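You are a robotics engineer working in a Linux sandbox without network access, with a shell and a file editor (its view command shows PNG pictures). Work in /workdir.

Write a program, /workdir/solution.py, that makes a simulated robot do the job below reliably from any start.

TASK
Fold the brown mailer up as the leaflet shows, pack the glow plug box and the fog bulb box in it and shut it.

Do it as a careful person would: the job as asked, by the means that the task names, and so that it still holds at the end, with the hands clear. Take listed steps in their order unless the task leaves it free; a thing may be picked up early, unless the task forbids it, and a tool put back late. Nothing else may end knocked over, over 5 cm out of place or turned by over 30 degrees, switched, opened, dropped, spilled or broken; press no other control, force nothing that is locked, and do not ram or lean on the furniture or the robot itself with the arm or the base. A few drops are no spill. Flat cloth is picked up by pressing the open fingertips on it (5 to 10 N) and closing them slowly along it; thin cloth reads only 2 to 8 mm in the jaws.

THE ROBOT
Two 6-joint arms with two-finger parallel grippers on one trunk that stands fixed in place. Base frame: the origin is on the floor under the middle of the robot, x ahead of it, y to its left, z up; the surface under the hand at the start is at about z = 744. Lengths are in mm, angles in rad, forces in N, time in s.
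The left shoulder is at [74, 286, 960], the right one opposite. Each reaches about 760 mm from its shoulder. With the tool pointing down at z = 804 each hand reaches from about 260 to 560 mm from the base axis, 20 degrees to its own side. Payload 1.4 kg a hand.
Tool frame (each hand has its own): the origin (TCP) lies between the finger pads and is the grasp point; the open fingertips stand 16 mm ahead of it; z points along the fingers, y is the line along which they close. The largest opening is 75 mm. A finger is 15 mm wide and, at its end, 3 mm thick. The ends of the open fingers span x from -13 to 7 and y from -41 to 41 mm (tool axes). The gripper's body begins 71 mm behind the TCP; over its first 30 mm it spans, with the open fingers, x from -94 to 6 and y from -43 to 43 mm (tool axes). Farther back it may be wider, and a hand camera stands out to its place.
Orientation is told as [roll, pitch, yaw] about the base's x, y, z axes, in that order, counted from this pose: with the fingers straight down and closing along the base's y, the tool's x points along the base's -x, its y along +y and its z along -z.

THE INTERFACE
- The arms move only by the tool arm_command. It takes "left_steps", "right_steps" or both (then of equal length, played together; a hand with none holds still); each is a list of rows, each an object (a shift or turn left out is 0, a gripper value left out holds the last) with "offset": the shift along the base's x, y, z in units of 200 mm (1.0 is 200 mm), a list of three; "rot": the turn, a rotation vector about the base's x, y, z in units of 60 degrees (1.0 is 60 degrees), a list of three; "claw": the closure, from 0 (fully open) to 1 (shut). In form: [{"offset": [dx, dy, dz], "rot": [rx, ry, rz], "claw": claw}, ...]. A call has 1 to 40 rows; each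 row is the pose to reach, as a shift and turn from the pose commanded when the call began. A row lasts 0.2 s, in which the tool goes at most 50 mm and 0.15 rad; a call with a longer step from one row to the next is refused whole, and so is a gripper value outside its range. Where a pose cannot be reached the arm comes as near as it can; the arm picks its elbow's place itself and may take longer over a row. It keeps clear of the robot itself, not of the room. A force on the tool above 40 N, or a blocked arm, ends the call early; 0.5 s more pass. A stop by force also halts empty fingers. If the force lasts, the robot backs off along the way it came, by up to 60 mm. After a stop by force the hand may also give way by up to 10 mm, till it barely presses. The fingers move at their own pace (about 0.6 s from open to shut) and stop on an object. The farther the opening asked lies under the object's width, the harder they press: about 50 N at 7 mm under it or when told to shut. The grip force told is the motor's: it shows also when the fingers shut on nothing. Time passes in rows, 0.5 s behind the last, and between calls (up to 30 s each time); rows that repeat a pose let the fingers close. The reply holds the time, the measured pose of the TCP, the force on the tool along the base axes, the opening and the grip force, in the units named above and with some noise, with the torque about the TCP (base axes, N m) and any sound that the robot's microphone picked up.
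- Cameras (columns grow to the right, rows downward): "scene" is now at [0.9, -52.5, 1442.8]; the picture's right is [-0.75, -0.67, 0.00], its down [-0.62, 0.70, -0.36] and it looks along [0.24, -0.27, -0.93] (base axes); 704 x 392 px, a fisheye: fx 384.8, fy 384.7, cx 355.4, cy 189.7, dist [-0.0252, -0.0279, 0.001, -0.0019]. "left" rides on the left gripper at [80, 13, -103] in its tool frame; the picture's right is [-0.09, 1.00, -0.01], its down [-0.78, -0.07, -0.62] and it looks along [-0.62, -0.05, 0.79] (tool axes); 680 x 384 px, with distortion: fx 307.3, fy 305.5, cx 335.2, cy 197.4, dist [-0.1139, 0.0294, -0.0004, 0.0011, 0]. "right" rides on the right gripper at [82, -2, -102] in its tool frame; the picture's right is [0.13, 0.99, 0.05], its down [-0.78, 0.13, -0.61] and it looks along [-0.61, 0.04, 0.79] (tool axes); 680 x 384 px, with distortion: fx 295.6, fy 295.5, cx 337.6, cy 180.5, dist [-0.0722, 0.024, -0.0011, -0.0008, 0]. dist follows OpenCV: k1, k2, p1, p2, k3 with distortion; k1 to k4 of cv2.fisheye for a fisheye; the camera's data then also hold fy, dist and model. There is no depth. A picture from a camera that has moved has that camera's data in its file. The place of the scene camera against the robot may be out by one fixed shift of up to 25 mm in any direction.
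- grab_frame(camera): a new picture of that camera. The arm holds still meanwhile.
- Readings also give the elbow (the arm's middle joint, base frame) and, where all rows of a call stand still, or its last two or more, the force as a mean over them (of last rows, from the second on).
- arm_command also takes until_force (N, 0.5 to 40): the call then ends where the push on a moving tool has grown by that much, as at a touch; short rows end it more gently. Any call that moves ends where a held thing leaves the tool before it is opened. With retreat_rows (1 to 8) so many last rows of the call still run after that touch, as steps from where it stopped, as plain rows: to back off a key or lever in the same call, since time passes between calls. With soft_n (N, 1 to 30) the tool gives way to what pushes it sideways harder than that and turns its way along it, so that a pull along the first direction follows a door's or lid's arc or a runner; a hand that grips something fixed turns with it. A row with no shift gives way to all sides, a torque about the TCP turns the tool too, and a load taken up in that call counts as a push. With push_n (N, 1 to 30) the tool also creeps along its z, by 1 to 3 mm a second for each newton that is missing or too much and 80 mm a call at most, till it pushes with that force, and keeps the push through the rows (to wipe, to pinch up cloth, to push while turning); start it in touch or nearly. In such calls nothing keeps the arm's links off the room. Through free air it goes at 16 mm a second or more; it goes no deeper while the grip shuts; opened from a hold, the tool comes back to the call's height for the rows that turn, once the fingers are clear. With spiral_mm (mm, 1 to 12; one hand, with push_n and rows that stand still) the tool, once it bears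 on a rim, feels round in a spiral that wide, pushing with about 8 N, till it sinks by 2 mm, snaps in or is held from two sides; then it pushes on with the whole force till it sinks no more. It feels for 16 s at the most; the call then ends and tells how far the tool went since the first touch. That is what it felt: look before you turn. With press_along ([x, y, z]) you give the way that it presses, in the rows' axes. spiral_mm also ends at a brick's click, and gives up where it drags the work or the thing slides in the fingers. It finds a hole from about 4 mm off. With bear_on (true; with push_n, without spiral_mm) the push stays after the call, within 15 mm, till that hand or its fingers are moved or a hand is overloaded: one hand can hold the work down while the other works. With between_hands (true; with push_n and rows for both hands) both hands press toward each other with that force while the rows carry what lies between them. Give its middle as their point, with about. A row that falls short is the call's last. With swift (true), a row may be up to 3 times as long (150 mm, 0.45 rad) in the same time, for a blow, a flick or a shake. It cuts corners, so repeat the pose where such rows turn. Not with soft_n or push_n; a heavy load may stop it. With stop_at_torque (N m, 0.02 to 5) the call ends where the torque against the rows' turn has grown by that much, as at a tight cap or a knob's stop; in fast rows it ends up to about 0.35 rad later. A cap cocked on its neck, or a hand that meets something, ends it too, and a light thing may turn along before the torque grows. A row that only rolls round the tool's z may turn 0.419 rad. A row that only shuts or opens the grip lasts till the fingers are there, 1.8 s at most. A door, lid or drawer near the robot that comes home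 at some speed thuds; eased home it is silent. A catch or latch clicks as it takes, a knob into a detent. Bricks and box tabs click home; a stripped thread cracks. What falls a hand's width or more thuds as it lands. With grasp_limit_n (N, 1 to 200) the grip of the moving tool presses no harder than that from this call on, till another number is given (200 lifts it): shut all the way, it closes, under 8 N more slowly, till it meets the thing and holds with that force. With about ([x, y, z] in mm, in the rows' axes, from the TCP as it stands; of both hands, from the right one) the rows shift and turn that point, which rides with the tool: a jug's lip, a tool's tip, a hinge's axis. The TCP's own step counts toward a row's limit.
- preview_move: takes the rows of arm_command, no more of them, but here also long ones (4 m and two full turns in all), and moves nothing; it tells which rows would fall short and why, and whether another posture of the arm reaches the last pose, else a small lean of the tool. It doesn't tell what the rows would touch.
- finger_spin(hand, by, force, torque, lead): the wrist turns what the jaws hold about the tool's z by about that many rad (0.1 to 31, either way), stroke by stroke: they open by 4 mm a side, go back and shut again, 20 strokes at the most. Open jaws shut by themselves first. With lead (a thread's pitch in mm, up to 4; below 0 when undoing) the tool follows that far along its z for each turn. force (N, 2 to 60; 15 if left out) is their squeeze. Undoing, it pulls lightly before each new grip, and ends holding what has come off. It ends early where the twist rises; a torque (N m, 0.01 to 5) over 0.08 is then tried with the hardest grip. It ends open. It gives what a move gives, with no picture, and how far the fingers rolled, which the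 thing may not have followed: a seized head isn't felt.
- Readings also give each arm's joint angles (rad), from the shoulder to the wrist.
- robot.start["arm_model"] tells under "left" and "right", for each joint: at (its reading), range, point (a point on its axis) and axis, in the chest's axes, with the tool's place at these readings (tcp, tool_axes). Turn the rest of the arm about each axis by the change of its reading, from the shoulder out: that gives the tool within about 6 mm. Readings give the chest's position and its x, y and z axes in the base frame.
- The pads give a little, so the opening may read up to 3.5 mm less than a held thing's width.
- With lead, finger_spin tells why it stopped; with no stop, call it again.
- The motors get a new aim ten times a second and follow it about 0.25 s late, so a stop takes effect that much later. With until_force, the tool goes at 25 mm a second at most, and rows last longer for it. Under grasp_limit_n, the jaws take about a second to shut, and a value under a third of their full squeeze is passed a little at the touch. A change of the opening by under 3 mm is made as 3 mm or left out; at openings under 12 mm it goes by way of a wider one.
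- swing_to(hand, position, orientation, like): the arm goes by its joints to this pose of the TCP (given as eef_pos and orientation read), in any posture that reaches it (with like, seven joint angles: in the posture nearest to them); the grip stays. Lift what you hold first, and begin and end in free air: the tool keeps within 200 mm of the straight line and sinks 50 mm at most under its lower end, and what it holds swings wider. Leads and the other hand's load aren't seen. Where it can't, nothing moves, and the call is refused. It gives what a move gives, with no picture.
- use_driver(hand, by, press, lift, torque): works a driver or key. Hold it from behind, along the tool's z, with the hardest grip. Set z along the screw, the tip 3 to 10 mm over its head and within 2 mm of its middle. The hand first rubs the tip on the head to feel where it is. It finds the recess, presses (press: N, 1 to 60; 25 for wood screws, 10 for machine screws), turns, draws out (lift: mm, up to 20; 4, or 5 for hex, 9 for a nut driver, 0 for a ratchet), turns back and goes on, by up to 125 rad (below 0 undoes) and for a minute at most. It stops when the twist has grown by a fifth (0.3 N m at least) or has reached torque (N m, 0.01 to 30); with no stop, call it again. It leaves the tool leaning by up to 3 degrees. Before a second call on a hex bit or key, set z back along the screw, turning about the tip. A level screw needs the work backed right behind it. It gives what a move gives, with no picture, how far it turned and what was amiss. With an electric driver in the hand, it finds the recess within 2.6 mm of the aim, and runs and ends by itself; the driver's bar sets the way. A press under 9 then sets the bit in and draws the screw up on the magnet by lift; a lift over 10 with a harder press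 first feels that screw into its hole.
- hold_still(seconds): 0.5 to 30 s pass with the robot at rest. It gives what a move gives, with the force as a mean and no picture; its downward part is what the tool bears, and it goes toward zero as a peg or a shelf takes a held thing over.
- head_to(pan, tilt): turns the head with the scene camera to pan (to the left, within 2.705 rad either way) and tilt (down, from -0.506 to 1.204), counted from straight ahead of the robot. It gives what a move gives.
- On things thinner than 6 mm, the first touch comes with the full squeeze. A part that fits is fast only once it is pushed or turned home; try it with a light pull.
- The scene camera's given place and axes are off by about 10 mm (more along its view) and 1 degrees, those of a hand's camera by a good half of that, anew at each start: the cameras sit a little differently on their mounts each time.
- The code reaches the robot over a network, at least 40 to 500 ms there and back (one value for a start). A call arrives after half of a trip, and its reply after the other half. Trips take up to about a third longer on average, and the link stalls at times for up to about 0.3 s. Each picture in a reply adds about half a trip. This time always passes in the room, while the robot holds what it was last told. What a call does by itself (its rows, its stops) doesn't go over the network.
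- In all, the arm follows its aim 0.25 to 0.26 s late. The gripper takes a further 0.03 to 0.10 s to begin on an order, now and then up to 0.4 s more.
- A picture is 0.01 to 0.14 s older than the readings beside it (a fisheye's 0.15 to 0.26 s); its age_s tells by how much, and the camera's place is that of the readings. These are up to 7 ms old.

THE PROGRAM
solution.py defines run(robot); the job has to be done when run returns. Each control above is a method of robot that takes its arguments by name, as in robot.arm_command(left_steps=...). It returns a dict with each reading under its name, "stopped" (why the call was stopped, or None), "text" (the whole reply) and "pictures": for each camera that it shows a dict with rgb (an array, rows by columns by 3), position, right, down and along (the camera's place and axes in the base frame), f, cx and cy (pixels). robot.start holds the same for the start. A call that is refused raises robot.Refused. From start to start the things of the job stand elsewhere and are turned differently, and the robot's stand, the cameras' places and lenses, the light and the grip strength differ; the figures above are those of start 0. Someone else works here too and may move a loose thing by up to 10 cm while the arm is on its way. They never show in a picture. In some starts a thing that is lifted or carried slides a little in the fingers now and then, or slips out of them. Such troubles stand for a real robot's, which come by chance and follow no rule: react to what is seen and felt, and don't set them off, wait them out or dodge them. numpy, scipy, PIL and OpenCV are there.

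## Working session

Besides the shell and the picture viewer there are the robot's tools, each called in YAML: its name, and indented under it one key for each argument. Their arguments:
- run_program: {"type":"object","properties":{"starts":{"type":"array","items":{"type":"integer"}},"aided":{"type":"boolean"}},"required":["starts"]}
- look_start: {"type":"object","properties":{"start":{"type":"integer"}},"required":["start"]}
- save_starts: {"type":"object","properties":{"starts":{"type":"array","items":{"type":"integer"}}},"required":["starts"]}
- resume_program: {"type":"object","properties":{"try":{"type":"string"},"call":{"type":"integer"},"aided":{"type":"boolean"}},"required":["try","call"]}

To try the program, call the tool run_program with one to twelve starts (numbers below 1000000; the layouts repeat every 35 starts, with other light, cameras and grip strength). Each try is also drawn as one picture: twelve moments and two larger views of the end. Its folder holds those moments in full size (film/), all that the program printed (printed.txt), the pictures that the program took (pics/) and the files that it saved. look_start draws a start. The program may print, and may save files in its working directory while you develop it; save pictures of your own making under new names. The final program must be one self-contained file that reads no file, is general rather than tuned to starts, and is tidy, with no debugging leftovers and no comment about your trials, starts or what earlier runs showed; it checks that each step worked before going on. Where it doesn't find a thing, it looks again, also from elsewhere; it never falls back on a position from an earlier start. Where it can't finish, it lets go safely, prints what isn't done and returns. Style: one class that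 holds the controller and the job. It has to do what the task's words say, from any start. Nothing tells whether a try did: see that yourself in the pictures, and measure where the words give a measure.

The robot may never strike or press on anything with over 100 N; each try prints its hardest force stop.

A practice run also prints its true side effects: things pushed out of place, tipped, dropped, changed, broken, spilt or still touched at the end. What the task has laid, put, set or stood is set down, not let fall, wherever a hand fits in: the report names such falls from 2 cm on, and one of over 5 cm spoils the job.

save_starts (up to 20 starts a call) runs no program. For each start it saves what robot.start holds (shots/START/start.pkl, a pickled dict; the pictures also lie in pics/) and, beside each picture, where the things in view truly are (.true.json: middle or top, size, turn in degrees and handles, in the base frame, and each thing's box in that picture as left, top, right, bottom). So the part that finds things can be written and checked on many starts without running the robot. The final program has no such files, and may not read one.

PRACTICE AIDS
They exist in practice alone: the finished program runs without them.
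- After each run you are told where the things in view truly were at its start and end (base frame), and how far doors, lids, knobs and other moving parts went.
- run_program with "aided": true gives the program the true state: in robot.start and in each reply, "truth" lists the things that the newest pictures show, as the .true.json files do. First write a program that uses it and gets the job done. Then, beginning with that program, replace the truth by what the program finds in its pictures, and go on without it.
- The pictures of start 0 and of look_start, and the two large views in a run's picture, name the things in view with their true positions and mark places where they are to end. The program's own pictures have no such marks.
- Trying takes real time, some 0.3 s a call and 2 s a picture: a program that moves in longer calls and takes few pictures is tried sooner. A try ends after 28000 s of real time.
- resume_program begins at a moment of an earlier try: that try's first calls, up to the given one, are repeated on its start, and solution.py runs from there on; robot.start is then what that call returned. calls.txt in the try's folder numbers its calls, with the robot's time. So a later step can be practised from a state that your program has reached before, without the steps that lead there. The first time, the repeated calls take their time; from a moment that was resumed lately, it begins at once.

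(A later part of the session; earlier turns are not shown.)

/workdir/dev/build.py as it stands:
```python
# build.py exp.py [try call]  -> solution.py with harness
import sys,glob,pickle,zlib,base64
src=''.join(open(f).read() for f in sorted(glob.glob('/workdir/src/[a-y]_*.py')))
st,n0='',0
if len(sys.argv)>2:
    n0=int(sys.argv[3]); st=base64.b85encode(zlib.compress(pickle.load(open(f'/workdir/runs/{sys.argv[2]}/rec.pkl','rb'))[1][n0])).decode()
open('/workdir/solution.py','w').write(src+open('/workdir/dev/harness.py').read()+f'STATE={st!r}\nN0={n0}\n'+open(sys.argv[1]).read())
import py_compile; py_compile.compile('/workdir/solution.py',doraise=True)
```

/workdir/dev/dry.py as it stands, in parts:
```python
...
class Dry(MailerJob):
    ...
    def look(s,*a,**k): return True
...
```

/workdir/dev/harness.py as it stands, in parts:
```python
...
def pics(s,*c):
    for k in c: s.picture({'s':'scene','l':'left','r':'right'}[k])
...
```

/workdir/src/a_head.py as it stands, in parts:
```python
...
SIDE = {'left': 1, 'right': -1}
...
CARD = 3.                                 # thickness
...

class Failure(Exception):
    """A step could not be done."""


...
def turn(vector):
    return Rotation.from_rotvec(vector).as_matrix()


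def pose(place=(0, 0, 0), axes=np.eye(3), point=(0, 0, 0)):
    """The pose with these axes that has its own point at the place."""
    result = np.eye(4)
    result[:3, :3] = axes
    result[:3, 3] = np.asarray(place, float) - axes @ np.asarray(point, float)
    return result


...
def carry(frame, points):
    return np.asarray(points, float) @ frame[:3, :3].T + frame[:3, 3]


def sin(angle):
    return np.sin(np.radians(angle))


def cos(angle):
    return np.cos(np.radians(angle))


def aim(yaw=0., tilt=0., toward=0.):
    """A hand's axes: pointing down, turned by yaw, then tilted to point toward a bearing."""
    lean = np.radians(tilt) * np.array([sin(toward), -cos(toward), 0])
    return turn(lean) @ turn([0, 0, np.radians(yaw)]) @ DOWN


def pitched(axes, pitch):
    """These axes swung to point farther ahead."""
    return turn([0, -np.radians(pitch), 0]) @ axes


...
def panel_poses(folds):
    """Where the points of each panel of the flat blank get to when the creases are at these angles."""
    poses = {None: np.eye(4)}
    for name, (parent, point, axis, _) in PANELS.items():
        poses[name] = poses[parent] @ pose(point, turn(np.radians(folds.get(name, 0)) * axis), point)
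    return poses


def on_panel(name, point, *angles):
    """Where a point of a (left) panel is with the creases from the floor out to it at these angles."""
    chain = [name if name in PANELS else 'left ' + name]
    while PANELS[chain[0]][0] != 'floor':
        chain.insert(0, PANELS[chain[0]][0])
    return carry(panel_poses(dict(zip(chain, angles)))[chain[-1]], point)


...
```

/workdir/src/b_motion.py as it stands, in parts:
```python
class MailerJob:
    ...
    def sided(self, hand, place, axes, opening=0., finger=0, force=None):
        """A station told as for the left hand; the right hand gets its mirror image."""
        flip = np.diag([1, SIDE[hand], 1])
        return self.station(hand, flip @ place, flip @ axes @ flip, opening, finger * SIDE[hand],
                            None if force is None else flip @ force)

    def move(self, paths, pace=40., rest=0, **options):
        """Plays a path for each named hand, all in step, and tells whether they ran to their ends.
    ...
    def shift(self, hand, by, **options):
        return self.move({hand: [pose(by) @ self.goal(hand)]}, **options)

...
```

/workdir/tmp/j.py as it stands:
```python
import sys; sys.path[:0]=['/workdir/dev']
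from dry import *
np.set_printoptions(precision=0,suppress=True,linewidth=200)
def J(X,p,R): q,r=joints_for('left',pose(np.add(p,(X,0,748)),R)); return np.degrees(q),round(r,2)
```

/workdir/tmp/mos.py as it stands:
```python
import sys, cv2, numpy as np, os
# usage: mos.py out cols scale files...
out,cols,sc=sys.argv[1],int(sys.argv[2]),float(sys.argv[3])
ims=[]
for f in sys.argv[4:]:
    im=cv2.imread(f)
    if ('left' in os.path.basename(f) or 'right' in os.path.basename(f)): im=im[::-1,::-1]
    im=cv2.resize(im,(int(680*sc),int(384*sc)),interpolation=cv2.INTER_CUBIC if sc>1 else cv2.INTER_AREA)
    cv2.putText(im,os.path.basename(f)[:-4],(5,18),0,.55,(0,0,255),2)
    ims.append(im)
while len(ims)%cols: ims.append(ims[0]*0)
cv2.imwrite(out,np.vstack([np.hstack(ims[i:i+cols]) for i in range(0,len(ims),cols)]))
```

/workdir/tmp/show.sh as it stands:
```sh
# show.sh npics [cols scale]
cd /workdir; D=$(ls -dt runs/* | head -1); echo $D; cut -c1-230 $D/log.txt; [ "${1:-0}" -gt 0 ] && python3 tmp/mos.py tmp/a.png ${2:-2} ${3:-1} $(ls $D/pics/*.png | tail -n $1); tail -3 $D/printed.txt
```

View /workdir/tmp/a.png

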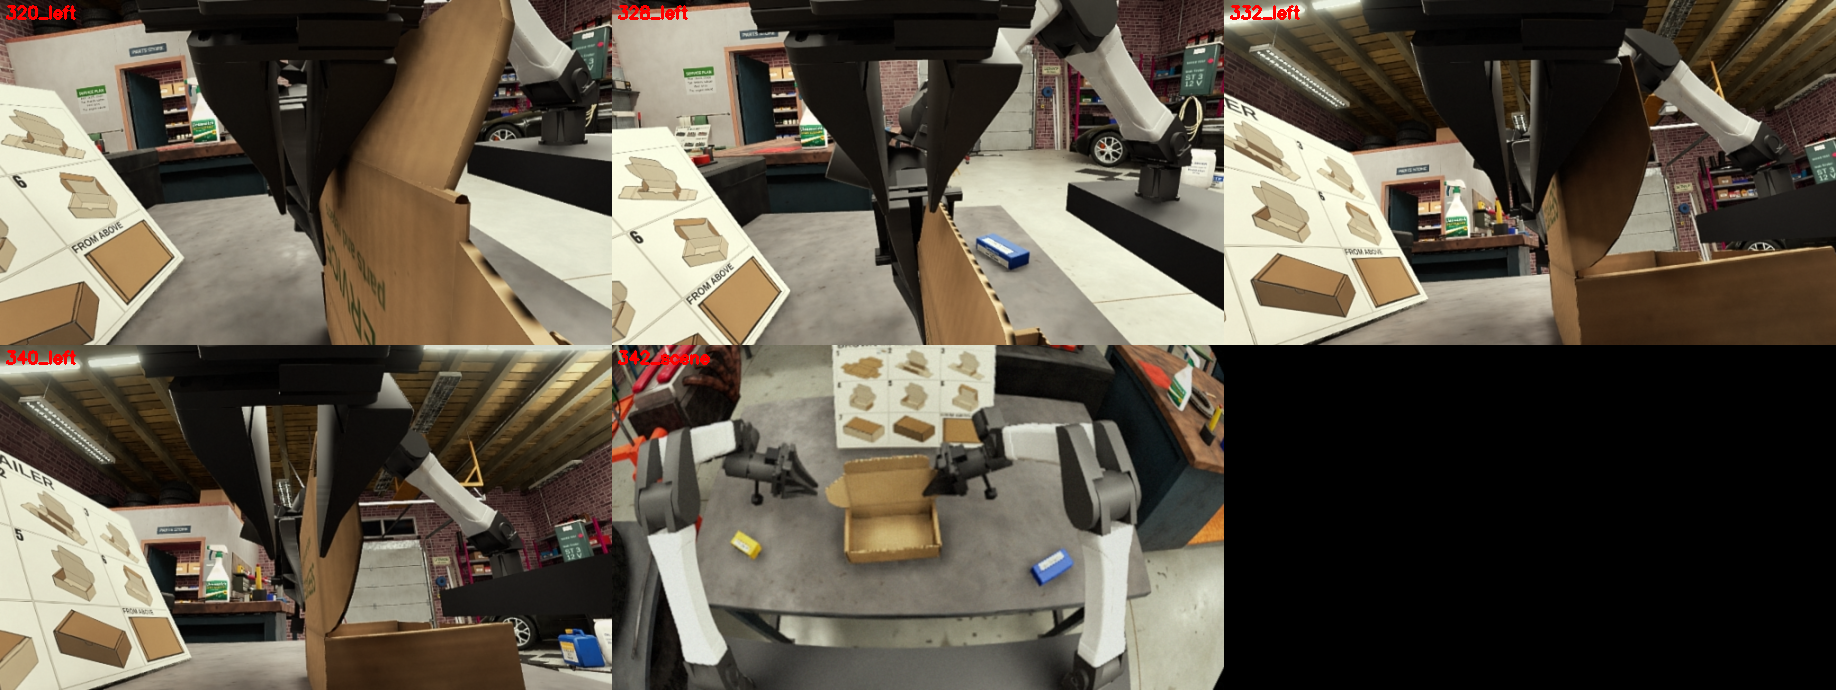

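```bash
cd /workdir && cat > src/g_lid.py <<'E'

    # ---------------------------------------------------------------------------------------- lid
    def by_lid(self, hand, point, tilt, opening=0., finger=0, force=(0, 0, 0)):
        """A hand's station astride the lid's plane, with point and force told as on the flat blank."""
        lid = panel_poses(self.folds)['lid']
        place = carry(lid, np.add(point, (0, 0, CARD / 2))) - (0, 0, 8 * sin(tilt))
        axes = pitched(aim(-90, tilt, -90), self.folds['back'] + self.folds['lid'] - 90)
        return self.sided(hand, place, axes, opening, finger, lid[:3, :3] @ force)

    def grip_lid(self, hand):
        spot = (135, 70, 0)
        self.move({hand: [self.by_lid(hand, point, 72, 50) for point in ((185, 170, 0), spot)]})
        self.move({hand: [self.by_lid(hand, spot, 72, opening) for opening in (50, 35, 20, 0, 0, 0)]
                   + [self.by_lid(hand, spot, 72, force=(-14, 0, 0))]}, pace=12)

    def over_crease(self, hand, panel, angle, push=0., radius=33., gap=0.):
        """A hand's station with its near finger on a wing or the flap, and its far finger behind the lid."""
        off = gap + np.interp(angle, (0, 90, 180), (7, 5, 1.5))
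        out, inward = radius * cos(angle) + off * sin(angle), radius * sin(angle) - off * cos(angle)
        opening = max(0, inward + np.interp(angle, (110, 140), (14, 2)))
        along, across = -push * sin(angle), push * max(cos(angle), 0)
        if panel == 'flap':
            return self.by_lid(hand, (220 + out, 0, inward), 40, opening, -1, (along, 0, across))
        return self.by_lid(hand, (158, 86.7 + out, inward), 68, opening, -1, (0, along, across))
E
python3 dev/dry.py 430 0 "{'front':86,'back':87,'lid':3,**{h+k:90 for h in SIDE for k in (' front ear',' back ear',' outer',' top',' inner')}}" "s.grip_lid('right'); h='left';p='flap';s.move({h:[s.over_crease(h,p,0,0,r,15) for r in (60,33)]}); s.move({h:[s.over_crease(h,p,a,6) for a in range(0,171,10)]}); s.folds['flap']=170"; cat > tmp/e.py <<'E'
SHOW=['flap','lid','back wall']
class Dev(MailerJob):
    def main(s):
        s.folds.update(lid=1,back=89)
        s.grip_lid('right')
        for h,p,F in (('left','flap',6),('left','wing',2)):
            s.move({h:[s.over_crease(h,p,0,0,r,15) for r in (60,33)]})
            for k in range(3):
                if k==0: s.move({h:[s.over_crease(h,p,a,F) for a in range(0,61,10)]},pace=10)
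                s.move({h:[s.over_crease(h,p,a,F) for a in range(70,171,10)]},pace=10,grasp_limit_n=15,rest=2)
                if k==0: s.pics('l')
                s.move({h:[s.over_crease(h,p,a) for a in range(160,59,-10)]},pace=10)
            s.move({h:[s.over_crease(h,p,60,gap=40)]}); s.pics('l'); s.shift(h,(0,130 if p=='flap' else 30,0))
        s.look()
E
python3 dev/build.py tmp/e.py 057_start10 247
```

```text
X 430.0
 0 grip_lid r.body~right wing 9@22/23
 1 grip_lid r.body~right wing 9@2/8; r.finger~right wing 0@4/8
 2 <module> r.finger~right wing 0@2/20; r.body~right wing 9@0/20
 3 <module> r.finger~right wing 0@2/19; r.body~right wing 9@0/19; l.finger~flap 2@18/19; l.finger~lid 3@16/19
```

resume_program:
  try: "057_start10"
  call: 247
  aided: true

```text
start 10: the program ran to its end; ended at 648 s after 27 calls; force stops 0; side effects: pk mailer lid is still touched; pk mailer right dust is still touched; picture: runs/060_start10/film.png
truly, at the start (base frame, mm): brown mailer middle [429.0, -73.0, 749.0], turned -90.0 degrees; glow plug box middle [341.0, -331.0, 760.0], turned 115.0 degrees; brown mailer inside top [433.0, -73.0, 751.0], turned -90.0 degrees; fog bulb box middle [407.0, 386.0, 761.0], turned -118.0 degrees; brown mailer right front ear middle [348.0, -193.0, 749.0], turned to -0.0 degrees (shut 90.0, open 0.0); brown mailer left front ear middle [347.0, 46.0, 749.0], turned to -0.0 degrees (shut 90.0, open 0.0); brown mailer right outer wall middle [430.0, -198.0, 749.0], turned to -0.0 degrees (shut 90.0, open 0.0); brown mailer right wall top middle [430.0, -228.0, 749.0], turned to 0.0 degrees (shut 90.0, open 0.0); brown mailer right inner wall middle [430.0, -258.0, 749.0], turned to 0.0 degrees (shut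 90.0, open 0.0); brown mailer left inner wall middle [429.0, 111.0, 749.0], turned to 0.0 degrees (shut 90.0, open 0.0); brown mailer left wall top middle [429.0, 81.0, 749.0], turned to 0.0 degrees (shut 90.0, open 0.0); brown mailer left outer wall middle [429.0, 52.0, 749.0], turned to -0.0 degrees (shut 90.0, open 0.0); brown mailer front wall middle [347.0, -74.0, 749.0], turned to 0.0 degrees (shut 90.0, open 0.0); brown mailer right back ear middle [511.0, -193.0, 749.0], turned to 0.0 degrees (shut 90.0, open 0.0); brown mailer left back ear middle [511.0, 46.0, 749.0], turned to 0.0 degrees (shut 90.0, open 0.0); brown mailer back wall middle [512.0, -73.0, 749.0], turned to -0.0 degrees (shut 90.0, open 0.0)
truly, at the end (base frame, mm): brown mailer middle [434.0, 14.0, 749.0], turned -87.0 degrees; glow plug box middle [341.0, -331.0, 760.0], turned 115.0 degrees; brown mailer inside top [438.0, 15.0, 751.0], turned -87.0 degrees; fog bulb box middle [407.0, 386.0, 761.0], turned -118.0 degrees; brown mailer right lid wing middle [496.0, -89.0, 859.0], turned to 0.4 degrees (shut 90.0, open 0.0); brown mailer right wall top middle [439.0, -81.0, 803.0], turned to 81.0 degrees (shut 90.0, open 0.0); brown mailer right inner wall middle [438.0, -77.0, 777.0], turned to 98.2 degrees (shut 90.0, open 0.0); brown mailer right outer wall middle [439.0, -84.0, 776.0], turned to 89.5 degrees (shut 90.0, open 0.0); brown mailer lid middle [491.0, 17.0, 857.0], turned to -2.1 degrees (shut 90.0, open 0.0); brown mailer back wall middle [490.0, 17.0, 776.0], turned to 90.8 degrees (shut 90.0, open 0.0); brown mailer left lid wing middle [468.0, 101.0, 859.0], turned to 97.3 degrees (shut 90.0, open 0.0); brown mailer left wall top middle [430.0, 109.0, 802.0], turned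 to 90.1 degrees (shut 90.0, open 0.0); brown mailer left outer wall middle [430.0, 113.0, 776.0], turned to 89.5 degrees (shut 90.0, open 0.0); brown mailer tuck flap middle [487.0, 17.0, 934.0], turned to 14.5 degrees (shut 90.0, open 0.0); brown mailer left inner wall middle [430.0, 106.0, 776.0], turned to 89.2 degrees (shut 90.0, open 0.0); brown mailer front wall middle [378.0, 12.0, 776.0], turned to 89.5 degrees (shut 90.0, open 0.0)
truly, parts that move: brown mailer right front ear turns from 90 (shut) to 0 (open) degrees: -0 at the start, -0 to 89.5 on the way, 89.5 at the end; brown mailer left front ear turns from 90 (shut) to 0 (open) degrees: -0 at the start, -0 to -0 on the way, -0 at the end; brown mailer right outer wall turns from 90 (shut) to 0 (open) degrees: -0 at the start, -0 to 89.5 on the way, 89.5 at the end; brown mailer right wall top turns from 90 (shut) to 0 (open) degrees: 0 at the start, 0 to 81 on the way, 81 at the end; brown mailer right inner wall turns from 90 (shut) to 0 (open) degrees: 0 at the start, 0 to 98.2 on the way, 98.2 at the end; brown mailer left inner wall turns from 90 (shut) to 0 (open) degrees: 0 at the start, 0 to 89.2 on the way, 89.2 at the end; brown mailer left wall top turns from 90 (shut) to 0 (open) degrees: 0 at the start, 0 to 90.1 on the way, 90.1 at the end; brown mailer left outer wall turns from 90 (shut) to 0 (open) degrees: -0 at the start, -0 to 89.5 on the way, 89.5 at the end
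```

```bash
cd /workdir && sh tmp/show.sh 5 3 0.9
```

```text
runs/060_start10
248 r(57 -70 79) e(-4.5 0.5 -1.9) F(1 0 -1) w51 M(-7 -3 2|1/0) B=89 L=-10
249 r(53 -92 36) e(1.1 19.9 35.5) F(-3 0 16) w2 M(-10 -3 2|1/0) B=91 L=-2
250 l(79 1 197) e(-0.3 3.1 0.3) F(2 -1 0) w0 M(-10 -3 2|1/0) B=91 L=-2
251 l(36 9 175) e(27.0 -7.8 11.5) F(8 0 8) w39 M(-13 -5 2|3/0) B=91 T=19
252 l(54 3 130) e(17.5 -4.7 9.5) F(7 -0 6) w10 M(-13 -5 2|3/0) B=91 T=27
254 l(52 1 185) e(13.2 2.0 2.2) F(2 1 -0) w39 M(-14 -4 2|3/0) B=91 T=19
255 l(54 3 130) e(16.4 -4.1 9.9) F(1 1 4) w10 M(-13 -3 2|3/0) B=91 T=25
256 l(52 1 185) e(14.0 1.8 3.0) F(-1 2 -2) w41 M(-14 -3 2|3/0) B=91 T=18
257 l(54 3 130) e(16.4 -4.0 10.5) F(3 -1 5) w12 M(-14 -3 2|3/0) B=91 T=26
258 l(52 1 185) e(12.8 2.0 2.5) F(2 1 0) w39 M(-15 -2 2|3/0) B=91 T=18
259 l(62 1 220) e(2.0 1.2 1.3) F(-1 1 -0) w24 M(-14 -2 2|2/0) B=91 L=-2 T=14
261 l(62 131 220) e(1.0 2.0 -1.6) F(2 -0 1) w21 M(-13 -1 2|2/0) B=91 L=-2 T=14
262 l(79 120 102) e(-2.1 2.1 -5.1) F(4 1 -1) w0 M(-13 -1 2|2/0) B=91 L=-2 T=14
263 l(48 105 104) e(9.6 7.2 -4.6) F(4 5 -1) w39 M(-14 -2 2|3/0) B=91 llw=26 L=-2 T=14
264 l(54 55 102) e(-3.5 1.9 0.3) F(-4 -0 0) w10 M(-11 -2 2|1/0) B=91 llw=172 L=-2 T=14
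266 l(52 109 102) e(-0.9 2.0 -1.6) F(1 1 0) w41 M(-11 -2 2|1/0) B=91 llw=90 L=-2 T=14
267 l(54 55 102) e(-2.8 1.4 0.6) F(-1 1 1) w10 M(-11 -2 2|1/0) B=91 llw=172 L=-2 T=14
268 l(52 109 102) e(0.3 1.8 -0.2) F(1 -0 0) w40 M(-11 -2 2|1/0) B=91 llw=95 L=-2 T=14
269 l(54 55 102) e(-2.2 0.7 0.5) F(-4 1 0) w11 M(-11 -2 2|1/0) B=91 llw=172 L=-2 T=14
270 l(52 109 102) e(-0.6 2.1 -0.3) F(-1 -1 0) w41 M(-11 -2 2|1/0) B=91 llw=97 L=-2 T=14
271 l(62 143 102) e(-0.6 1.7 -0.5) F(-2 -1 1) w29 M(-11 -2 2|1/0) B=91 llw=97 L=-2 T=14
273 l(62 173 102) e(-0.3 0.8 0.3) F(-1 -0 1) w20 M(-11 -2 2|1/0) B=91 llw=97 L=-2 T=14
t= 647.6
```

```bash
cd /workdir && python3 - <<'E'
s=open('src/g_lid.py').read()
s=s.replace("finger=0, force=(0, 0, 0)):","finger=0, force=(0, 0, 0), swing=(0, 0, 0)):")
s=s.replace("axes = pitched(aim(-90, tilt, -90), self.folds['back'] + self.folds['lid'] - 90)","axes = lid[:3, :3] @ turn(np.radians(swing)) @ pitched(aim(-90, tilt, -90), -90)")
a=s.index("    def grip_lid")
s=s[:a]+'''    def grip_lid(self, hand):
        self.move({hand: [self.by_lid(hand, point, 72, 50) for point in ((185, 170, 0), LID_GRIP)]})
        self.move({hand: [self.by_lid(hand, LID_GRIP, 72, opening) for opening in (50, 35, 20, 0, 0)]})

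    def turn_lid(self, hand, angle):
        """Sets the lid to an angle with the hand that holds it, and bears the mailer down on the table."""
        self.folds['lid'] = angle
        self.move({hand: [self.by_lid(hand, LID_GRIP, 72, force=(-15 * cos(angle), 0, 15 * sin(angle)))]}, pace=12)

    def over_crease(self, hand, panel, angle, push=0., radius=35., gap=0.):
        """A hand's station with its near finger on a wing or the flap, and its far finger behind the lid."""
        off, swing = gap + np.interp(angle, (0, 90, 180), (5, 4, 1.5)), np.interp(angle, (70, 140), (-22, 0))
        out, inward = radius * cos(angle) + off * sin(angle), radius * sin(angle) - off * cos(angle)
        opening = max(0, inward + np.interp(angle, (110, 150, 180), (14, 6, -2))) / cos(swing)
        along, across = -push * sin(max(angle - 20, 0)) * (angle < 150), push * max(cos(angle - 20), 0)
        if panel == 'flap':
            return self.by_lid(hand, (220 + out, 0, inward), 32, opening, -1, (along, 0, across), (0, -swing, 0))
        return self.by_lid(hand, (160, 86.7 + out, inward), 68, opening, -1, (0, along, across), (swing, 0, 0))
'''
open('src/g_lid.py','w').write(s)
s=open('src/a_head.py').read()
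s=s.replace("\n\nclass Failure","LID_GRIP = (135, 70, 0)\n\n\nclass Failure")
open('src/a_head.py','w').write(s)
E
python3 dev/dry.py 430 0 "{'front':86,'back':90,'lid':0,**{h+k:90 for h in SIDE for k in (' front ear',' back ear',' outer',' top',' inner')}}" "s.grip_lid('right'); s.turn_lid('right',22); h='left';p='flap';s.move({h:[s.over_crease(h,p,0,0,r,15) for r in (65,35)]}); s.move({h:[s.over_crease(h,p,a,7) for a in range(0,181,10)]}); s.folds['flap']=170;s.turn_lid('right',0);s.folds['flap']=95;p='wing';s.move({h:[s.over_crease(h,p,0,0,r,15) for r in (65,35)]}); s.move({h:[s.over_crease(h,p,a,4) for a in range(0,181,10)]}); s.folds['left wing']=170"; cat > tmp/e.py <<'E'
SHOW=['flap','lid','back wall']
class Dev(MailerJob):
    def main(s):
        s.folds.update(lid=0,back=90)
        s.grip_lid('right')
        for h,p,F,L,n in (('left','flap',7,22,4),('left','wing',4,0,1)):
            s.turn_lid('right',L)
            s.move({h:[s.over_crease(h,p,0,0,r,15) for r in (65,35)]})
            for k in range(n):
                if k==0:
                    s.move({h:[s.over_crease(h,p,a,F) for a in range(0,61,10)]},pace=10)
                    s.move({h:[s.over_crease(h,p,a,F) for a in range(70,111,10)]},pace=10)
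                s.move({h:[s.over_crease(h,p,a,F) for a in range(80 if k else 120,181,10)]},pace=10,grasp_limit_n=15,rest=3)
                if k==0: s.pics('l')
                s.move({h:[s.over_crease(h,p,a) for a in range(160,69,-10)]},pace=10)
            s.move({h:[s.over_crease(h,p,60,gap=40)]}); s.pics('l'); s.shift(h,(0,140 if p=='flap' else 30,0))
        s.look()
E
python3 dev/build.py tmp/e.py 057_start10 247
```

```text
X 430.0
 0 grip_lid r.body~right wing 9@22/23
 1 grip_lid r.body~right wing 10@0/6; r.finger~right wing 1@4/6
 2 turn_lid r.finger~right wing 0@4/8; r.body~right wing 10@2/8
 3 <module> r.finger~right wing 0@0/20; r.body~right wing 10@0/20
 4 <module> r.finger~right wing 1@0/20; r.body~right wing 10@0/20
 5 turn_lid r.finger~right wing 0@7/8; r.cam~table 8@0/8; r.body~right wing 9@4/8; l.finger~flap 1@7/8
 6 <module> l.finger~flap 0@0/10; r.finger~right wing 0@0/10; r.body~right wing 9@0/10; l.finger~left wing 2@2/10; l room -56@9/10
 7 <module> l room -55@0/20; r.finger~right wing 0@0/20; r.body~right wing 9@0/20; l.finger~lid 2@19/20; l.finger~flap 3@16/20; l.finger~left wing 2@18/20
FF 6 <module> l room -56@9/10
FF 7 <module> l room -61@0/20
```

resume_program:
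  try: "057_start10"
  call: 247
  aided: true

```text
start 10: the program ran to its end; ended at 652 s after 30 calls; force stops 0; side effects: pk mailer lid is still touched; pk mailer right dust is still touched; picture: runs/061_start10/film.png
truly, at the start (base frame, mm): brown mailer middle [429.0, -73.0, 749.0], turned -90.0 degrees; glow plug box middle [341.0, -331.0, 760.0], turned 115.0 degrees; brown mailer inside top [433.0, -73.0, 751.0], turned -90.0 degrees; fog bulb box middle [407.0, 386.0, 761.0], turned -118.0 degrees; brown mailer right front ear middle [348.0, -193.0, 749.0], turned to -0.0 degrees (shut 90.0, open 0.0); brown mailer left front ear middle [347.0, 46.0, 749.0], turned to -0.0 degrees (shut 90.0, open 0.0); brown mailer right outer wall middle [430.0, -198.0, 749.0], turned to -0.0 degrees (shut 90.0, open 0.0); brown mailer right wall top middle [430.0, -228.0, 749.0], turned to 0.0 degrees (shut 90.0, open 0.0); brown mailer right inner wall middle [430.0, -258.0, 749.0], turned to 0.0 degrees (shut 90.0, open 0.0); brown mailer left inner wall middle [429.0, 111.0, 749.0], turned to 0.0 degrees (shut 90.0, open 0.0); brown mailer left wall top middle [429.0, 81.0, 749.0], turned to 0.0 degrees (shut 90.0, open 0.0); brown mailer left outer wall middle [429.0, 52.0, 749.0], turned to -0.0 degrees (shut 90.0, open 0.0); brown mailer front wall middle [347.0, -74.0, 749.0], turned to 0.0 degrees (shut 90.0, open 0.0); brown mailer right back ear middle [511.0, -193.0, 749.0], turned to 0.0 degrees (shut 90.0, open 0.0); brown mailer left back ear middle [511.0, 46.0, 749.0], turned to 0.0 degrees (shut 90.0, open 0.0); brown mailer back wall middle [512.0, -73.0, 749.0], turned to -0.0 degrees (shut 90.0, open 0.0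)
truly, at the end (base frame, mm): brown mailer middle [428.0, 7.0, 789.0], turned -91.0 degrees; glow plug box middle [341.0, -331.0, 760.0], turned 115.0 degrees; fog bulb box middle [407.0, 386.0, 761.0], turned -118.0 degrees; brown mailer left wall top middle [465.0, 103.0, 826.0], turned to 90.1 degrees (shut 90.0, open 0.0); brown mailer right lid wing middle [505.0, -99.0, 849.0], turned to -1.7 degrees (shut 90.0, open 0.0); brown mailer right wall top middle [462.0, -88.0, 831.0], turned to 84.2 degrees (shut 90.0, open 0.0); brown mailer left lid wing middle [511.0, 113.0, 844.0], turned to -9.0 degrees (shut 90.0, open 0.0); brown mailer right back ear middle [466.0, -89.0, 789.0], turned to 89.5 degrees (shut 90.0, open 0.0); brown mailer left outer wall middle [447.0, 106.0, 807.0], turned to 89.5 degrees (shut 90.0, open 0.0); brown mailer right inner wall middle [445.0, -84.0, 812.0], turned to 95.0 degrees (shut 90.0, open 0.0); brown mailer right outer wall middle [444.0, -91.0, 811.0], turned to 89.5 degrees (shut 90.0, open 0.0); brown mailer right front ear middle [420.0, -87.0, 832.0], turned to 89.5 degrees (shut 90.0, open 0.0); brown mailer lid middle [506.0, 7.0, 845.0], turned to 41.1 degrees (shut 90.0, open 0.0); brown mailer back wall middle [487.0, 6.0, 771.0], turned to 90.1 degrees (shut 90.0, open 0.0); brown mailer tuck flap middle [486.0, 9.0, 908.0], turned to 70.0 degrees (shut 90.0, open 0.0); brown mailer front wall middle [403.0, 9.0, 847.0], turned to 89.5 degrees (shut 90.0, open 0.0)
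truly, parts that move: brown mailer right front ear turns from 90 (shut) to 0 (open) degrees: -0 at the start, -0 to 89.5 on the way, 89.5 at the end; brown mailer left front ear turns from 90 (shut) to 0 (open) degrees: -0 at the start, -0 to -0 on the way, -0 at the end; brown mailer right outer wall turns from 90 (shut) to 0 (open) degrees: -0 at the start, -0 to 89.5 on the way, 89.5 at the end; brown mailer right wall top turns from 90 (shut) to 0 (open) degrees: 0 at the start, 0 to 84.2 on the way, 84.2 at the end; brown mailer right inner wall turns from 90 (shut) to 0 (open) degrees: 0 at the start, 0 to 98.2 on the way, 95 at the end; brown mailer left inner wall turns from 90 (shut) to 0 (open) degrees: 0 at the start, 0 to 89.2 on the way, 89.2 at the end; brown mailer left wall top turns from 90 (shut) to 0 (open) degrees: 0 at the start, 0 to 90.1 on the way, 90.1 at the end; brown mailer left outer wall turns from 90 (shut) to 0 (open) degrees: -0 at the start, -0 to 89.5 on the way, 89.5 at the end
```

```bash
cd /workdir && sh tmp/show.sh 5 3 0.9
```

```text
runs/061_start10
248 r(56 -70 79) e(-4.0 0.5 -0.7) F(0 0 -0) w51 M(-8 -3 2|-0/0) B=89 L=-10
249 r(56 -70 79) e(-2.7 0.8 -1.1) F(-1 1 1) w2 M(-10 -3 3|1/1) B=90 L=-2
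250 r(34 -91 32) e(9.2 18.7 37.5) F(-0 1 16) w2 M(-11 -3 3|1/0) B=91 L=19
251 l(21 1 196) e(-1.1 1.3 1.0) F(1 -1 -0) w0 M(-11 -3 2|1/0) B=91 L=19
252 l(-14 10 155) e(11.1 -8.0 6.7) F(2 1 4) w46 M(-13 -4 2|2/0) B=91 L=22 T=64
253 l(16 11 134) e(-6.7 -3.5 -0.2) F(0 -1 3) w49 M(-12 -3 2|1/0) B=91 L=21 T=120
254 l(27 1 124) e(-3.6 3.7 -2.1) F(-0 1 1) w11 M(-11 -2 2|1/0) B=91 L=20 T=169
256 l(4 1 159) e(-8.7 4.3 -1.7) F(-2 -0 -1) w50 M(-10 -2 2|-0/0) B=91 L=19 T=66
257 l(27 1 124) e(-11.1 10.3 -8.4) F(-4 1 -0) w41 M(-9 -1 2|-1/0) B=91 L=18 T=123
258 l(4 1 159) e(-10.6 8.5 -4.3) F(-6 3 -3) w52 M(-22 4 5|-0/2) B=91 L=14 T=67
259 l(27 1 124) e(-12.0 10.0 -8.6) F(-6 2 0) w42 M(-18 0 11|-1/9) B=91 L=28 T=121
260 l(4 1 159) e(-12.3 7.2 -2.4) F(-5 3 -2) w50 M(-25 4 7|1/3) B=91 L=18 T=58
261 l(27 1 124) e(-13.4 8.6 -8.4) F(-7 1 1) w41 M(-21 2 11|-0/8) B=90 L=25 T=122
262 l(4 1 159) e(-10.9 6.2 -2.8) F(-1 -1 1) w50 M(-23 2 7|-0/3) B=90 L=18 T=59
263 l(-1 1 205) e(-2.1 1.4 -2.3) F(-1 -0 -0) w25 M(-21 1 4|1/1) B=91 L=18 T=69 !! stopped in row 3 (left hand): the held thing left the tool; the commanded pose is now the measured one
264 l(-1 1 205) e(1.8 -0.2 2.2) F(-2 2 -1) w25 r(34 -91 32) e(5.2 20.7 37.1) F(-4 0 20) w2 M(-21 1 6|1/3) B=91 L=22 T=69
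266 l(-1 141 205) e(-0.0 1.0 -0.9) F(2 0 1) w25 M(-20 0 7|1/3) B=90 L=22 T=69
267 r(52 -94 34) e(6.8 23.2 34.6) F(-0 3 9) w2 M(-18 0 20|1/19) B=90 L=19 T=69
268 l(57 124 102) e(-14.3 28.4 22.8) F(-4 -1 0) w4 M(-19 0 20|-0/19) B=90 L=18 T=69 !! left hand out of reach, approached as far as the arm can: row 5 (row 5: joint 4 at its end (1 is at the shoulder); short by 9.0 mm and 0.052 ra
269 l(43 96 107) e(-6.7 49.2 17.3) F(0 1 1) w4 M(-19 0 20|-0/19) B=90 L=18 T=69 !! left hand out of reach, approached as far as the arm can: row 1 (row 1: joint 4 at its end (1 is at the shoulder); short by 4.0 mm and 0.052 rad)
270 l(46 68 110) e(-18.3 62.9 13.9) F(-5 1 1) w46 M(-19 -1 21|-0/19) B=90 llw=-4 L=19 T=69 !! left hand out of reach, approached as far as the arm can: row 2 (row 2: joint 4 at its end (1 is at the shoulder); short by 3.0 mm and 0
271 l(55 52 104) e(0.4 0.4 -0.5) F(-2 5 -1) w0 M(-19 -10 41|-3/41) B=90 llw=-8 L=39 rlw=-2 T=70
273 l(48 94 104) e(-16.6 -7.6 7.4) F(-5 0 0) w48 M(-18 -9 42|-3/43) B=90 llw=-19 L=41 rlw=-2 T=70 !! left hand out of reach, approached as far as the arm can: row 11 (row 11: joint 4 at its end (1 is at the shoulder); short by 4.0
274 l(56 139 103) e(-24.5 -51.5 7.0) F(-3 -0 1) w36 M(-18 -9 42|-3/43) B=90 llw=-11 L=41 rlw=-2 T=70 !! left hand out of reach, approached as far as the arm can: row 1 (row 1: joint 4 at its end (1 is at the shoulder); short by 34
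276 l(31 117 110) e(-3.1 -25.7 -0.9) F(2 -0 -0) w24 M(-18 -9 42|-3/42) B=90 llw=-9 L=41 rlw=-2 !! left hand out of reach, approached as far as the arm can: row 1 (row 1: joint 4 at its end (1 is at the shoulder); short by 28.0 mm 
t= 651.5
```

```bash
cd /workdir
python3 - <<'E'
s=open('src/g_lid.py').read()
a=s.index("    def turn_lid")
s=s[:a]+'''    def turn_lid(self, hand, spot, angle):
        """Sets the lid to an angle with the hand that holds it, and bears the mailer down on the table."""
        self.folds['lid'] = angle
        self.move({hand: [self.by_lid(hand, spot, 70, force=(-15 * cos(angle), 0, 15 * sin(angle)))]},
                  pace=12, grasp_limit_n=200)

    def over_crease(self, hand, panel, angle, radius, push=0., gap=0.):
        """A hand's station with its near finger on a wing or the flap, and its far finger behind the lid."""
        off, swing = gap + np.interp(angle, (0, 90, 180), (5, 4, 1.5)), np.interp(angle, (70, 140), (1, 0))
        out, inward = radius * cos(angle) + off * sin(angle), radius * sin(angle) - off * cos(angle)
        opening = max(0, inward + np.interp(angle, (110, 150, 180), (16, 6, -2)))
        along, across = -push * sin(max(angle - 20, 0)) * (angle < 150), push * max(cos(angle - 10), 0)
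        if panel == 'flap':
            return self.by_lid(hand, (220 + out, 0, inward), 38, opening, -1, (along, 0, across), (0, 18 * swing, 0))
        return self.by_lid(hand, (WING_GRIP[0], 86.7 + out, inward), 68, opening, -1, (0, along, across), (-7 * swing, 0, 0))

    def crease(self, hand, panel):
        """Folds a wing or the flap flat onto the lid and keeps both in the jaws."""
        push = 7 if panel == 'flap' else 4
        self.move({hand: [self.over_crease(hand, panel, 0, radius, gap=15) for radius in (65, 34)]})
        for part in (range(0,61,10),range(70,111,10),range(120,181,10)):
          self.move({hand: [self.over_crease(hand, panel, angle, np.interp(angle, (50, 90), (34, 29)), push)
                          for angle in part]}, pace=10, rest=3*(part[0]>100), grasp_limit_n=15)
        return self.reading[hand + '_gripper_width'] > 5

    def ease(self, hand, panel):
        """Lets a wing or the flap spring back slowly, and leaves."""
        self.move({hand: [self.over_crease(hand, panel, angle, 25) for angle in range(160, 59, -10)]
                   + [self.over_crease(hand, panel, 60, 25, gap=40)]}, pace=10)
        self.shift(hand, (0, SIDE[hand] * (150 if panel == 'flap' else 40), 0))

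    def on_lid(self, hand, rise, along=55., push=0., off=0.):
        """A hand's station with shut fingers on the outside of the lid, which rises at an angle from the level."""
        place = on_panel('lid', (109.5 + along, 22, -off - 9 * sin(rise)), 90, 90 - rise)
        return self.sided(hand, place, aim(0, 34, -90), force=(-push * sin(rise) / 2, 0, -push))

    def before_flap(self, hand, x, z, push=0.):
        return self.sided(hand, (x, 25, z), pitched(aim(-90, 32, -90), 36), force=(push, 0, 0))

    def shut_lid(self):
        self.turn_lid('left', WING_GRIP, 36)
        self.move({'right': [self.on_lid('right', 58, 80, off=off) for off in (50, 0)]})
        self.ease('left', 'wing')
        self.move({'right': [self.on_lid('right', rise, 80, 3) for rise in (55, 45, 35, 28)]}, pace=10)
        self.folds.update(lid=62)
        self.move({'left': [pose((0, y, 0)) @ self.before_flap('left', -85, 85)[0] for y in (120, 0)]})
        self.move({'left': [self.before_flap('left', -75, 66), self.before_flap('left', -50, 66, 2)]}, pace=8)
        self.move({'right': [self.on_lid('right', rise, 80, 3) for rise in (22, 15)]}, pace=6)
        self.move({'left': [self.before_flap('left', -85, 85)]}, pace=15)
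        self.move({'right': [self.on_lid('right', rise, 80, push) for rise, push in ((8, 3), (0, 4), (0, 10))]}, pace=6)
'''
open('src/g_lid.py','w').write(s)
s=open('src/a_head.py').read()
s=s.replace("LID_GRIP = (135, 70, 0)","LID_GRIP, WING_GRIP = (135, 70, 0), (166, 58, 4)")
open('src/a_head.py','w').write(s)
E
cat > tmp/e.py <<'E'
SHOW=['flap','lid','back wall','front wall']
class Dev(MailerJob):
    def main(s):
        s.folds.update(lid=0,back=90)
        s.grip_lid('right'); s.turn_lid('right',LID_GRIP,11)
        s.crease('left','flap'); s.ease('left','flap'); s.folds['flap']=90
        s.turn_lid('right',LID_GRIP,3)
        s.crease('left','wing'); s.folds['left wing']=172; s.turn_lid('left',WING_GRIP,3)
        s.move({'right':[s.by_lid('right',p,72,40) for p in (LID_GRIP,LID_GRIP,(170,165,0))]},pace=25)
        s.crease('right','wing'); s.ease('right','wing'); s.folds['right wing']=90
        s.shut_lid(); s.pics('l','r','s')
        s.move({'right':[s.on_lid('right',0,80,off=o) for o in (0,20,60)]},pace=8); s.pics('l')
E
python3 dev/dry.py 430 0 "{'front':86,'back':90,'lid':0,**{h+k:90 for h in SIDE for k in (' front ear',' back ear',' outer',' top',' inner')}}" "$(sed -n '4,$p' tmp/e.py | sed 's/^        //')" | sed -E 's/[lr].(finger|body)~(left|right) wing [0-9@/]+;? ?//g' | grep '[0-9]@'; python3 dev/build.py tmp/e.py 057_start10 247
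```

```text
 5 crease l.finger~flap 5@2/6; l.body~flap 7@5/6
 6 crease l.finger~flap 1@8/11; l.body~flap 2@8/11; 
 7 ease l.finger~flap 1@2/16; l.body~flap 3@0/16; 
 13 crease l.finger~lid 2@8/11
 14 turn_lid l.finger~lid 3@0/2; 
 15 <module> l.finger~lid 4@0/8; 
 16 crease l.finger~lid 4@0/4
 17 crease l.finger~lid 4@0/8
 18 crease l.finger~lid 4@0/6
 19 crease l.finger~lid 4@0/11; 
 20 ease l.finger~lid 4@0/16; 
 21 ease r room -7@0/2; l.finger~lid 5@0/2
 22 turn_lid l.finger~lid 4@8/11
 23 shut_lid l.finger~lid 4@0/18
 24 ease l.finger~lid 6@0/16
 25 ease l room 4@0/2
 29 shut_lid r.finger~lid 6@4/5
 30 shut_lid r.finger~lid 6@0/4
 31 shut_lid r.finger~lid 0@2/7
 32 <module> r.finger~lid 0@0/10
FF 21 ease r room -7@0/2
FF 25 ease l room 4@0/2
```

resume_program:
  try: "057_start10"
  call: 247
  aided: true

```text
start 10: the program ran to its end; ended at 666 s after 37 calls; force stops 0; side effects: none; picture: runs/062_start10/film.png
truly, at the start (base frame, mm): brown mailer middle [429.0, -73.0, 749.0], turned -90.0 degrees; glow plug box middle [341.0, -331.0, 760.0], turned 115.0 degrees; brown mailer inside top [433.0, -73.0, 751.0], turned -90.0 degrees; fog bulb box middle [407.0, 386.0, 761.0], turned -118.0 degrees; brown mailer right front ear middle [348.0, -193.0, 749.0], turned to -0.0 degrees (shut 90.0, open 0.0); brown mailer left front ear middle [347.0, 46.0, 749.0], turned to -0.0 degrees (shut 90.0, open 0.0); brown mailer right outer wall middle [430.0, -198.0, 749.0], turned to -0.0 degrees (shut 90.0, open 0.0); brown mailer right wall top middle [430.0, -228.0, 749.0], turned to 0.0 degrees (shut 90.0, open 0.0); brown mailer right inner wall middle [430.0, -258.0, 749.0], turned to 0.0 degrees (shut 90.0, open 0.0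); brown mailer left inner wall middle [429.0, 111.0, 749.0], turned to 0.0 degrees (shut 90.0, open 0.0); brown mailer left wall top middle [429.0, 81.0, 749.0], turned to 0.0 degrees (shut 90.0, open 0.0); brown mailer left outer wall middle [429.0, 52.0, 749.0], turned to -0.0 degrees (shut 90.0, open 0.0); brown mailer front wall middle [347.0, -74.0, 749.0], turned to 0.0 degrees (shut 90.0, open 0.0); brown mailer right back ear middle [511.0, -193.0, 749.0], turned to 0.0 degrees (shut 90.0, open 0.0); brown mailer left back ear middle [511.0, 46.0, 749.0], turned to 0.0 degrees (shut 90.0, open 0.0); brown mailer back wall middle [512.0, -73.0, 749.0], turned to -0.0 degrees (shut 90.0, open 0.0)
truly, at the end (base frame, mm): brown mailer middle [348.0, 10.0, 749.0], turned -104.0 degrees; glow plug box middle [341.0, -331.0, 760.0], turned 115.0 degrees; brown mailer inside top [352.0, 10.0, 751.0], turned -104.0 degrees; fog bulb box middle [407.0, 386.0, 761.0], turned -118.0 degrees; brown mailer lid middle [389.0, 1.0, 855.0], turned to 14.1 degrees (shut 90.0, open 0.0); brown mailer tuck flap middle [353.0, 9.0, 904.0], turned to 86.8 degrees (shut 90.0, open 0.0); brown mailer left lid wing middle [391.0, 85.0, 852.0], turned to 103.2 degrees (shut 90.0, open 0.0); brown mailer left wall top middle [371.0, 103.0, 802.0], turned to 90.1 degrees (shut 90.0, open 0.0); brown mailer front wall middle [293.0, 24.0, 776.0], turned to 89.5 degrees (shut 90.0, open 0.0); brown mailer right lid wing middle [350.0, -80.0, 852.0], turned to 87.1 degrees (shut 90.0, open 0.0); brown mailer back wall middle [403.0, -3.0, 776.0], turned to 90.7 degrees (shut 90.0, open 0.0); brown mailer left inner wall middle [370.0, 99.0, 776.0], turned to 89.2 degrees (shut 90.0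, open 0.0); brown mailer right wall top middle [326.0, -82.0, 803.0], turned to 81.3 degrees (shut 90.0, open 0.0); brown mailer right back ear middle [357.0, -89.0, 774.0], turned to 89.5 degrees (shut 90.0, open 0.0); brown mailer right inner wall middle [327.0, -78.0, 777.0], turned to 97.8 degrees (shut 90.0, open 0.0); brown mailer right outer wall middle [325.0, -85.0, 776.0], turned to 89.5 degrees (shut 90.0, open 0.0)
truly, parts that move: brown mailer right front ear turns from 90 (shut) to 0 (open) degrees: -0 at the start, -0 to -0 on the way, -0 at the end; brown mailer left front ear turns from 90 (shut) to 0 (open) degrees: -0 at the start, -0 to 89.5 on the way, 89.5 at the end; brown mailer right outer wall turns from 90 (shut) to 0 (open) degrees: -0 at the start, -0 to 89.5 on the way, 89.5 at the end; brown mailer right wall top turns from 90 (shut) to 0 (open) degrees: 0 at the start, 0 to 81.3 on the way, 81.3 at the end; brown mailer right inner wall turns from 90 (shut) to 0 (open) degrees: 0 at the start, 0 to 98.2 on the way, 97.8 at the end; brown mailer left inner wall turns from 90 (shut) to 0 (open) degrees: 0 at the start, 0 to 89.2 on the way, 89.2 at the end; brown mailer left wall top turns from 90 (shut) to 0 (open) degrees: 0 at the start, 0 to 90.1 on the way, 90.1 at the end; brown mailer left outer wall turns from 90 (shut) to 0 (open) degrees: -0 at the start, -0 to 89.5 on the way, 89.5 at the end
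```

```bash
cd /workdir && sh tmp/show.sh 4 2 0.9
```

```text
runs/062_start10
248 r(56 -70 79) e(-4.0 0.3 -0.8) F(-1 0 -0) w51 M(-8 -2 2|-0/0) B=89 F=89 L=-9
249 r(56 -70 79) e(-0.7 1.1 1.8) F(-1 1 2) w2 M(-7 -3 4|1/2) B=90 F=89 L=-2
250 r(41 -94 35) e(4.1 23.0 38.0) F(3 -0 11) w2 M(-12 -4 2|1/0) B=92 F=89 L=8
251 l(48 1 199) e(-0.0 1.4 1.6) F(-3 1 -1) w0 M(-12 -4 2|1/0) B=91 F=89 L=8
252 l(11 9 166) e(10.4 -5.3 6.0) F(4 1 6) w42 M(-13 -4 2|1/0) B=92 F=89 L=11 T=63
253 l(34 12 141) e(-7.4 -4.0 2.1) F(0 -1 4) w45 M(-13 -3 2|1/0) B=91 F=89 L=10 T=125
254 l(40 1 134) e(-4.7 3.7 -1.4) F(-2 1 1) w8 M(-13 -3 2|1/0) B=91 F=89 L=8 T=172
255 l(34 1 211) e(-0.1 2.0 0.4) F(1 -1 1) w15 M(-13 -3 2|1/0) B=91 F=89 L=8 T=89
256 l(34 151 211) e(-0.2 3.1 -2.4) F(4 -1 1) w15 M(-13 -3 2|1/0) B=91 F=89 L=8 T=89
257 r(48 -95 35) e(0.2 24.5 37.9) F(-2 -1 11) w2 M(-13 -3 3|1/1) B=91 F=89 L=2 T=89
258 l(74 121 111) e(-1.8 3.2 -4.7) F(4 1 -0) w0 M(-13 -3 3|1/0) B=91 F=89 T=89
259 l(40 100 112) e(4.7 5.1 -6.2) F(3 3 -2) w42 M(-14 -3 2|1/0) B=91 F=89 llw=56 T=89
260 l(45 73 115) e(-2.0 3.5 -5.6) F(2 2 -1) w45 M(-14 -3 2|1/0) B=91 F=89 llw=119 T=89
261 l(52 58 110) e(-4.8 2.3 -1.3) F(-5 2 1) w6 M(-13 -3 3|1/0) B=91 F=89 llw=172 T=86
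262 l(43 82 67) e(2.9 -19.5 35.7) F(-2 3 21) w6 M(-12 -4 2|1/0) B=91 F=89 llw=172 L=2 T=86
263 r(53 -165 115) e(-0.4 -2.1 -1.6) F(-2 2 0) w40 M(-12 -4 3|1/1) B=90 F=89 llw=172 L=4 T=86
264 r(74 -121 111) e(-1.9 -0.1 -3.4) F(4 -0 -1) w0 M(-11 -4 3|2/1) B=90 F=89 llw=172 L=4 T=86
265 r(40 -100 112) e(1.6 -4.2 -7.4) F(2 -2 -0) w42 M(-12 -4 2|1/0) B=90 F=89 llw=172 L=3 rlw=64 T=86
266 r(45 -73 115) e(-2.8 -3.6 -7.1) F(3 -3 -0) w46 M(-11 -4 3|2/0) B=90 F=89 llw=172 L=3 rlw=113 T=86
267 r(52 -58 110) e(-0.4 -2.3 -2.0) F(0 -1 -1) w8 M(-10 -5 3|2/1) B=90 F=89 llw=172 L=4 rlw=171 T=85
268 r(62 -137 110) e(-0.9 -0.5 -0.0) F(-4 1 0) w17 M(-10 -5 3|2/1) B=90 F=89 llw=172 L=4 rlw=87 T=85
269 r(62 -177 110) e(-7.0 18.0 2.7) F(-2 0 1) w17 M(-10 -5 3|2/1) B=90 F=89 llw=172 L=4 rlw=87 T=85 !! right hand out of reach, approached as far as the arm can: row 1 (row 1: joint 4, 6 at its end (1 is at the shoulder); short by
270 l(0 77 49) e(16.9 -17.3 42.6) F(1 -2 11) w6 M(-9 -8 2|3/0) B=92 F=90 llw=172 L=36 rlw=87 T=85
271 r(20 -22 129) e(-6.3 -1.9 -2.5) F(5 1 0) w0 M(-9 -8 2|3/0) B=91 F=90 llw=172 L=36 rlw=87 T=85
272 l(31 137 104) e(-0.3 1.4 -1.4) F(-1 -0 0) w16 M(-30 -13 2|-5/0) B=91 F=90 llw=103 L=19 rlw=87 T=85
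273 l(31 177 104) e(-10.1 -4.2 -2.1) F(-2 -1 0) w16 M(-30 -13 2|-5/0) B=91 F=90 llw=103 L=19 rlw=87 T=85 !! left hand out of reach, approached as far as the arm can: row 1 (row 1: joint 6 at its end (1 is at the shoulder); short b
274 r(-16 -27 93) e(-5.4 -1.8 -2.3) F(4 0 -1) w0 M(-76 -9 2|-11/0) B=91 F=90 llw=103 L=19 rlw=87 T=85
275 l(-85 26 90) e(-9.3 -4.4 2.0) F(0 2 0) w16 M(-76 -9 2|-11/0) B=91 F=90 llw=103 L=19 rlw=87 T=85
276 l(-43 27 76) e(-9.2 -2.7 2.1) F(-2 1 1) w0 M(-77 -8 3|-12/0) B=91 F=90 llw=103 L=14 rlw=87 T=86
277 r(-23 -27 75) e(-1.3 -1.7 -2.3) F(3 0 -0) w0 M(-89 -6 4|-15/2) B=91 F=90 llw=103 L=11 rlw=87 T=88
278 l(-85 26 90) e(-7.2 -4.8 2.3) F(1 -0 -2) w0 M(-89 -6 2|-15/0) B=91 F=90 llw=103 L=14 rlw=87 T=87
279 r(-25 -39 38) e(-2.0 -0.0 1.4) F(-1 -0 1) w0 M(-94 -4 2|-16/0) B=91 F=90 llw=103 L=14 rlw=87 T=87
283 r(-25 -22 118) e(-3.2 -2.6 -4.3) F(1 -0 -1) w0 M(-97 -2 2|-16/0) B=91 F=90 llw=103 L=14 rlw=87 T=87
t= 665.5
```

```bash
cd /workdir; python3 - <<'E'
exec(open('/workdir/tmp/j.py').read())
for X in (400,425):
  for t in (58,68):
    for L in (36,45,52):
      print(X,t,L,*[x for y in (58,100,140) for x in J(X,on_panel('lid',(166,y,10),90,L),pitched(aim(-90,t,-90),L))])
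E
```

```text
400 58 36 [-22.  19. 143. -37. -42. -66.] 0.56 [-14.  17. 145. -31. -48. -73.] 0.52 [ -6.  15. 145. -23. -54. -82.] 0.53
400 58 45 [-23.  23. 150. -54. -39. -69.] 0.44 [-15.  21. 152. -50. -46. -75.] 0.4 [ -6.  18. 153. -43. -53. -82.] 0.39
400 58 52 [-25.  29. 153. -69. -37. -71.] 0.34 [-16.  27. 156. -66. -45. -76.] 0.32 [ -7.  25. 158. -60. -52. -83.] 0.3
400 68 36 [-17.  26. 143. -46. -55. -65.] 0.57 [ -9.  23. 143. -37. -62. -74.] 0.46 [ -1.  21. 141. -22. -67. -87.] 0.36
400 68 45 [-18.  30. 148. -62. -53. -69.] 0.46 [-10.  27. 149. -55. -60. -76.] 0.45 [ -2.  25. 149. -41. -67. -87.] 0.37
400 68 52 [-19.  35. 151. -74. -51. -71.] 0.24 [-10.  33. 153. -69. -59. -78.] 0.33 [ -2.  30. 153. -57. -67. -87.] 0.37
425 58 36 [-20.  22. 137. -33. -44. -67.] 0.66 [-13.  20. 139. -28. -49. -74.] 0.63 [ -5.  19. 139. -20. -55. -82.] 0.58
425 58 45 [-22.  26. 144. -50. -41. -70.] 0.54 [-14.  23. 146. -46. -47. -76.] 0.5 [ -6.  21. 147. -39. -54. -83.] 0.49
425 58 52 [-23.  31. 148. -64. -39. -72.] 0.42 [-14.  29. 151. -61. -46. -77.] 0.42 [ -6.  27. 152. -55. -53. -84.] 0.41
425 68 36 [-16.  28. 136. -42. -56. -67.] 0.55 [ -9.  26. 137. -33. -62. -75.] 0.45 [ -1.  25. 135. -19. -67. -87.] 0.36
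425 68 45 [-17.  32. 142. -57. -54. -70.] 0.55 [ -9.  30. 143. -50. -61. -77.] 0.47 [ -1.  27. 142. -37. -67. -87.] 0.37
425 68 52 [-17.  36. 145. -69. -53. -72.] 0.33 [ -9.  34. 147. -64. -60. -78.] 0.43 [ -1.  32. 147. -53. -67. -88.] 0.37
```

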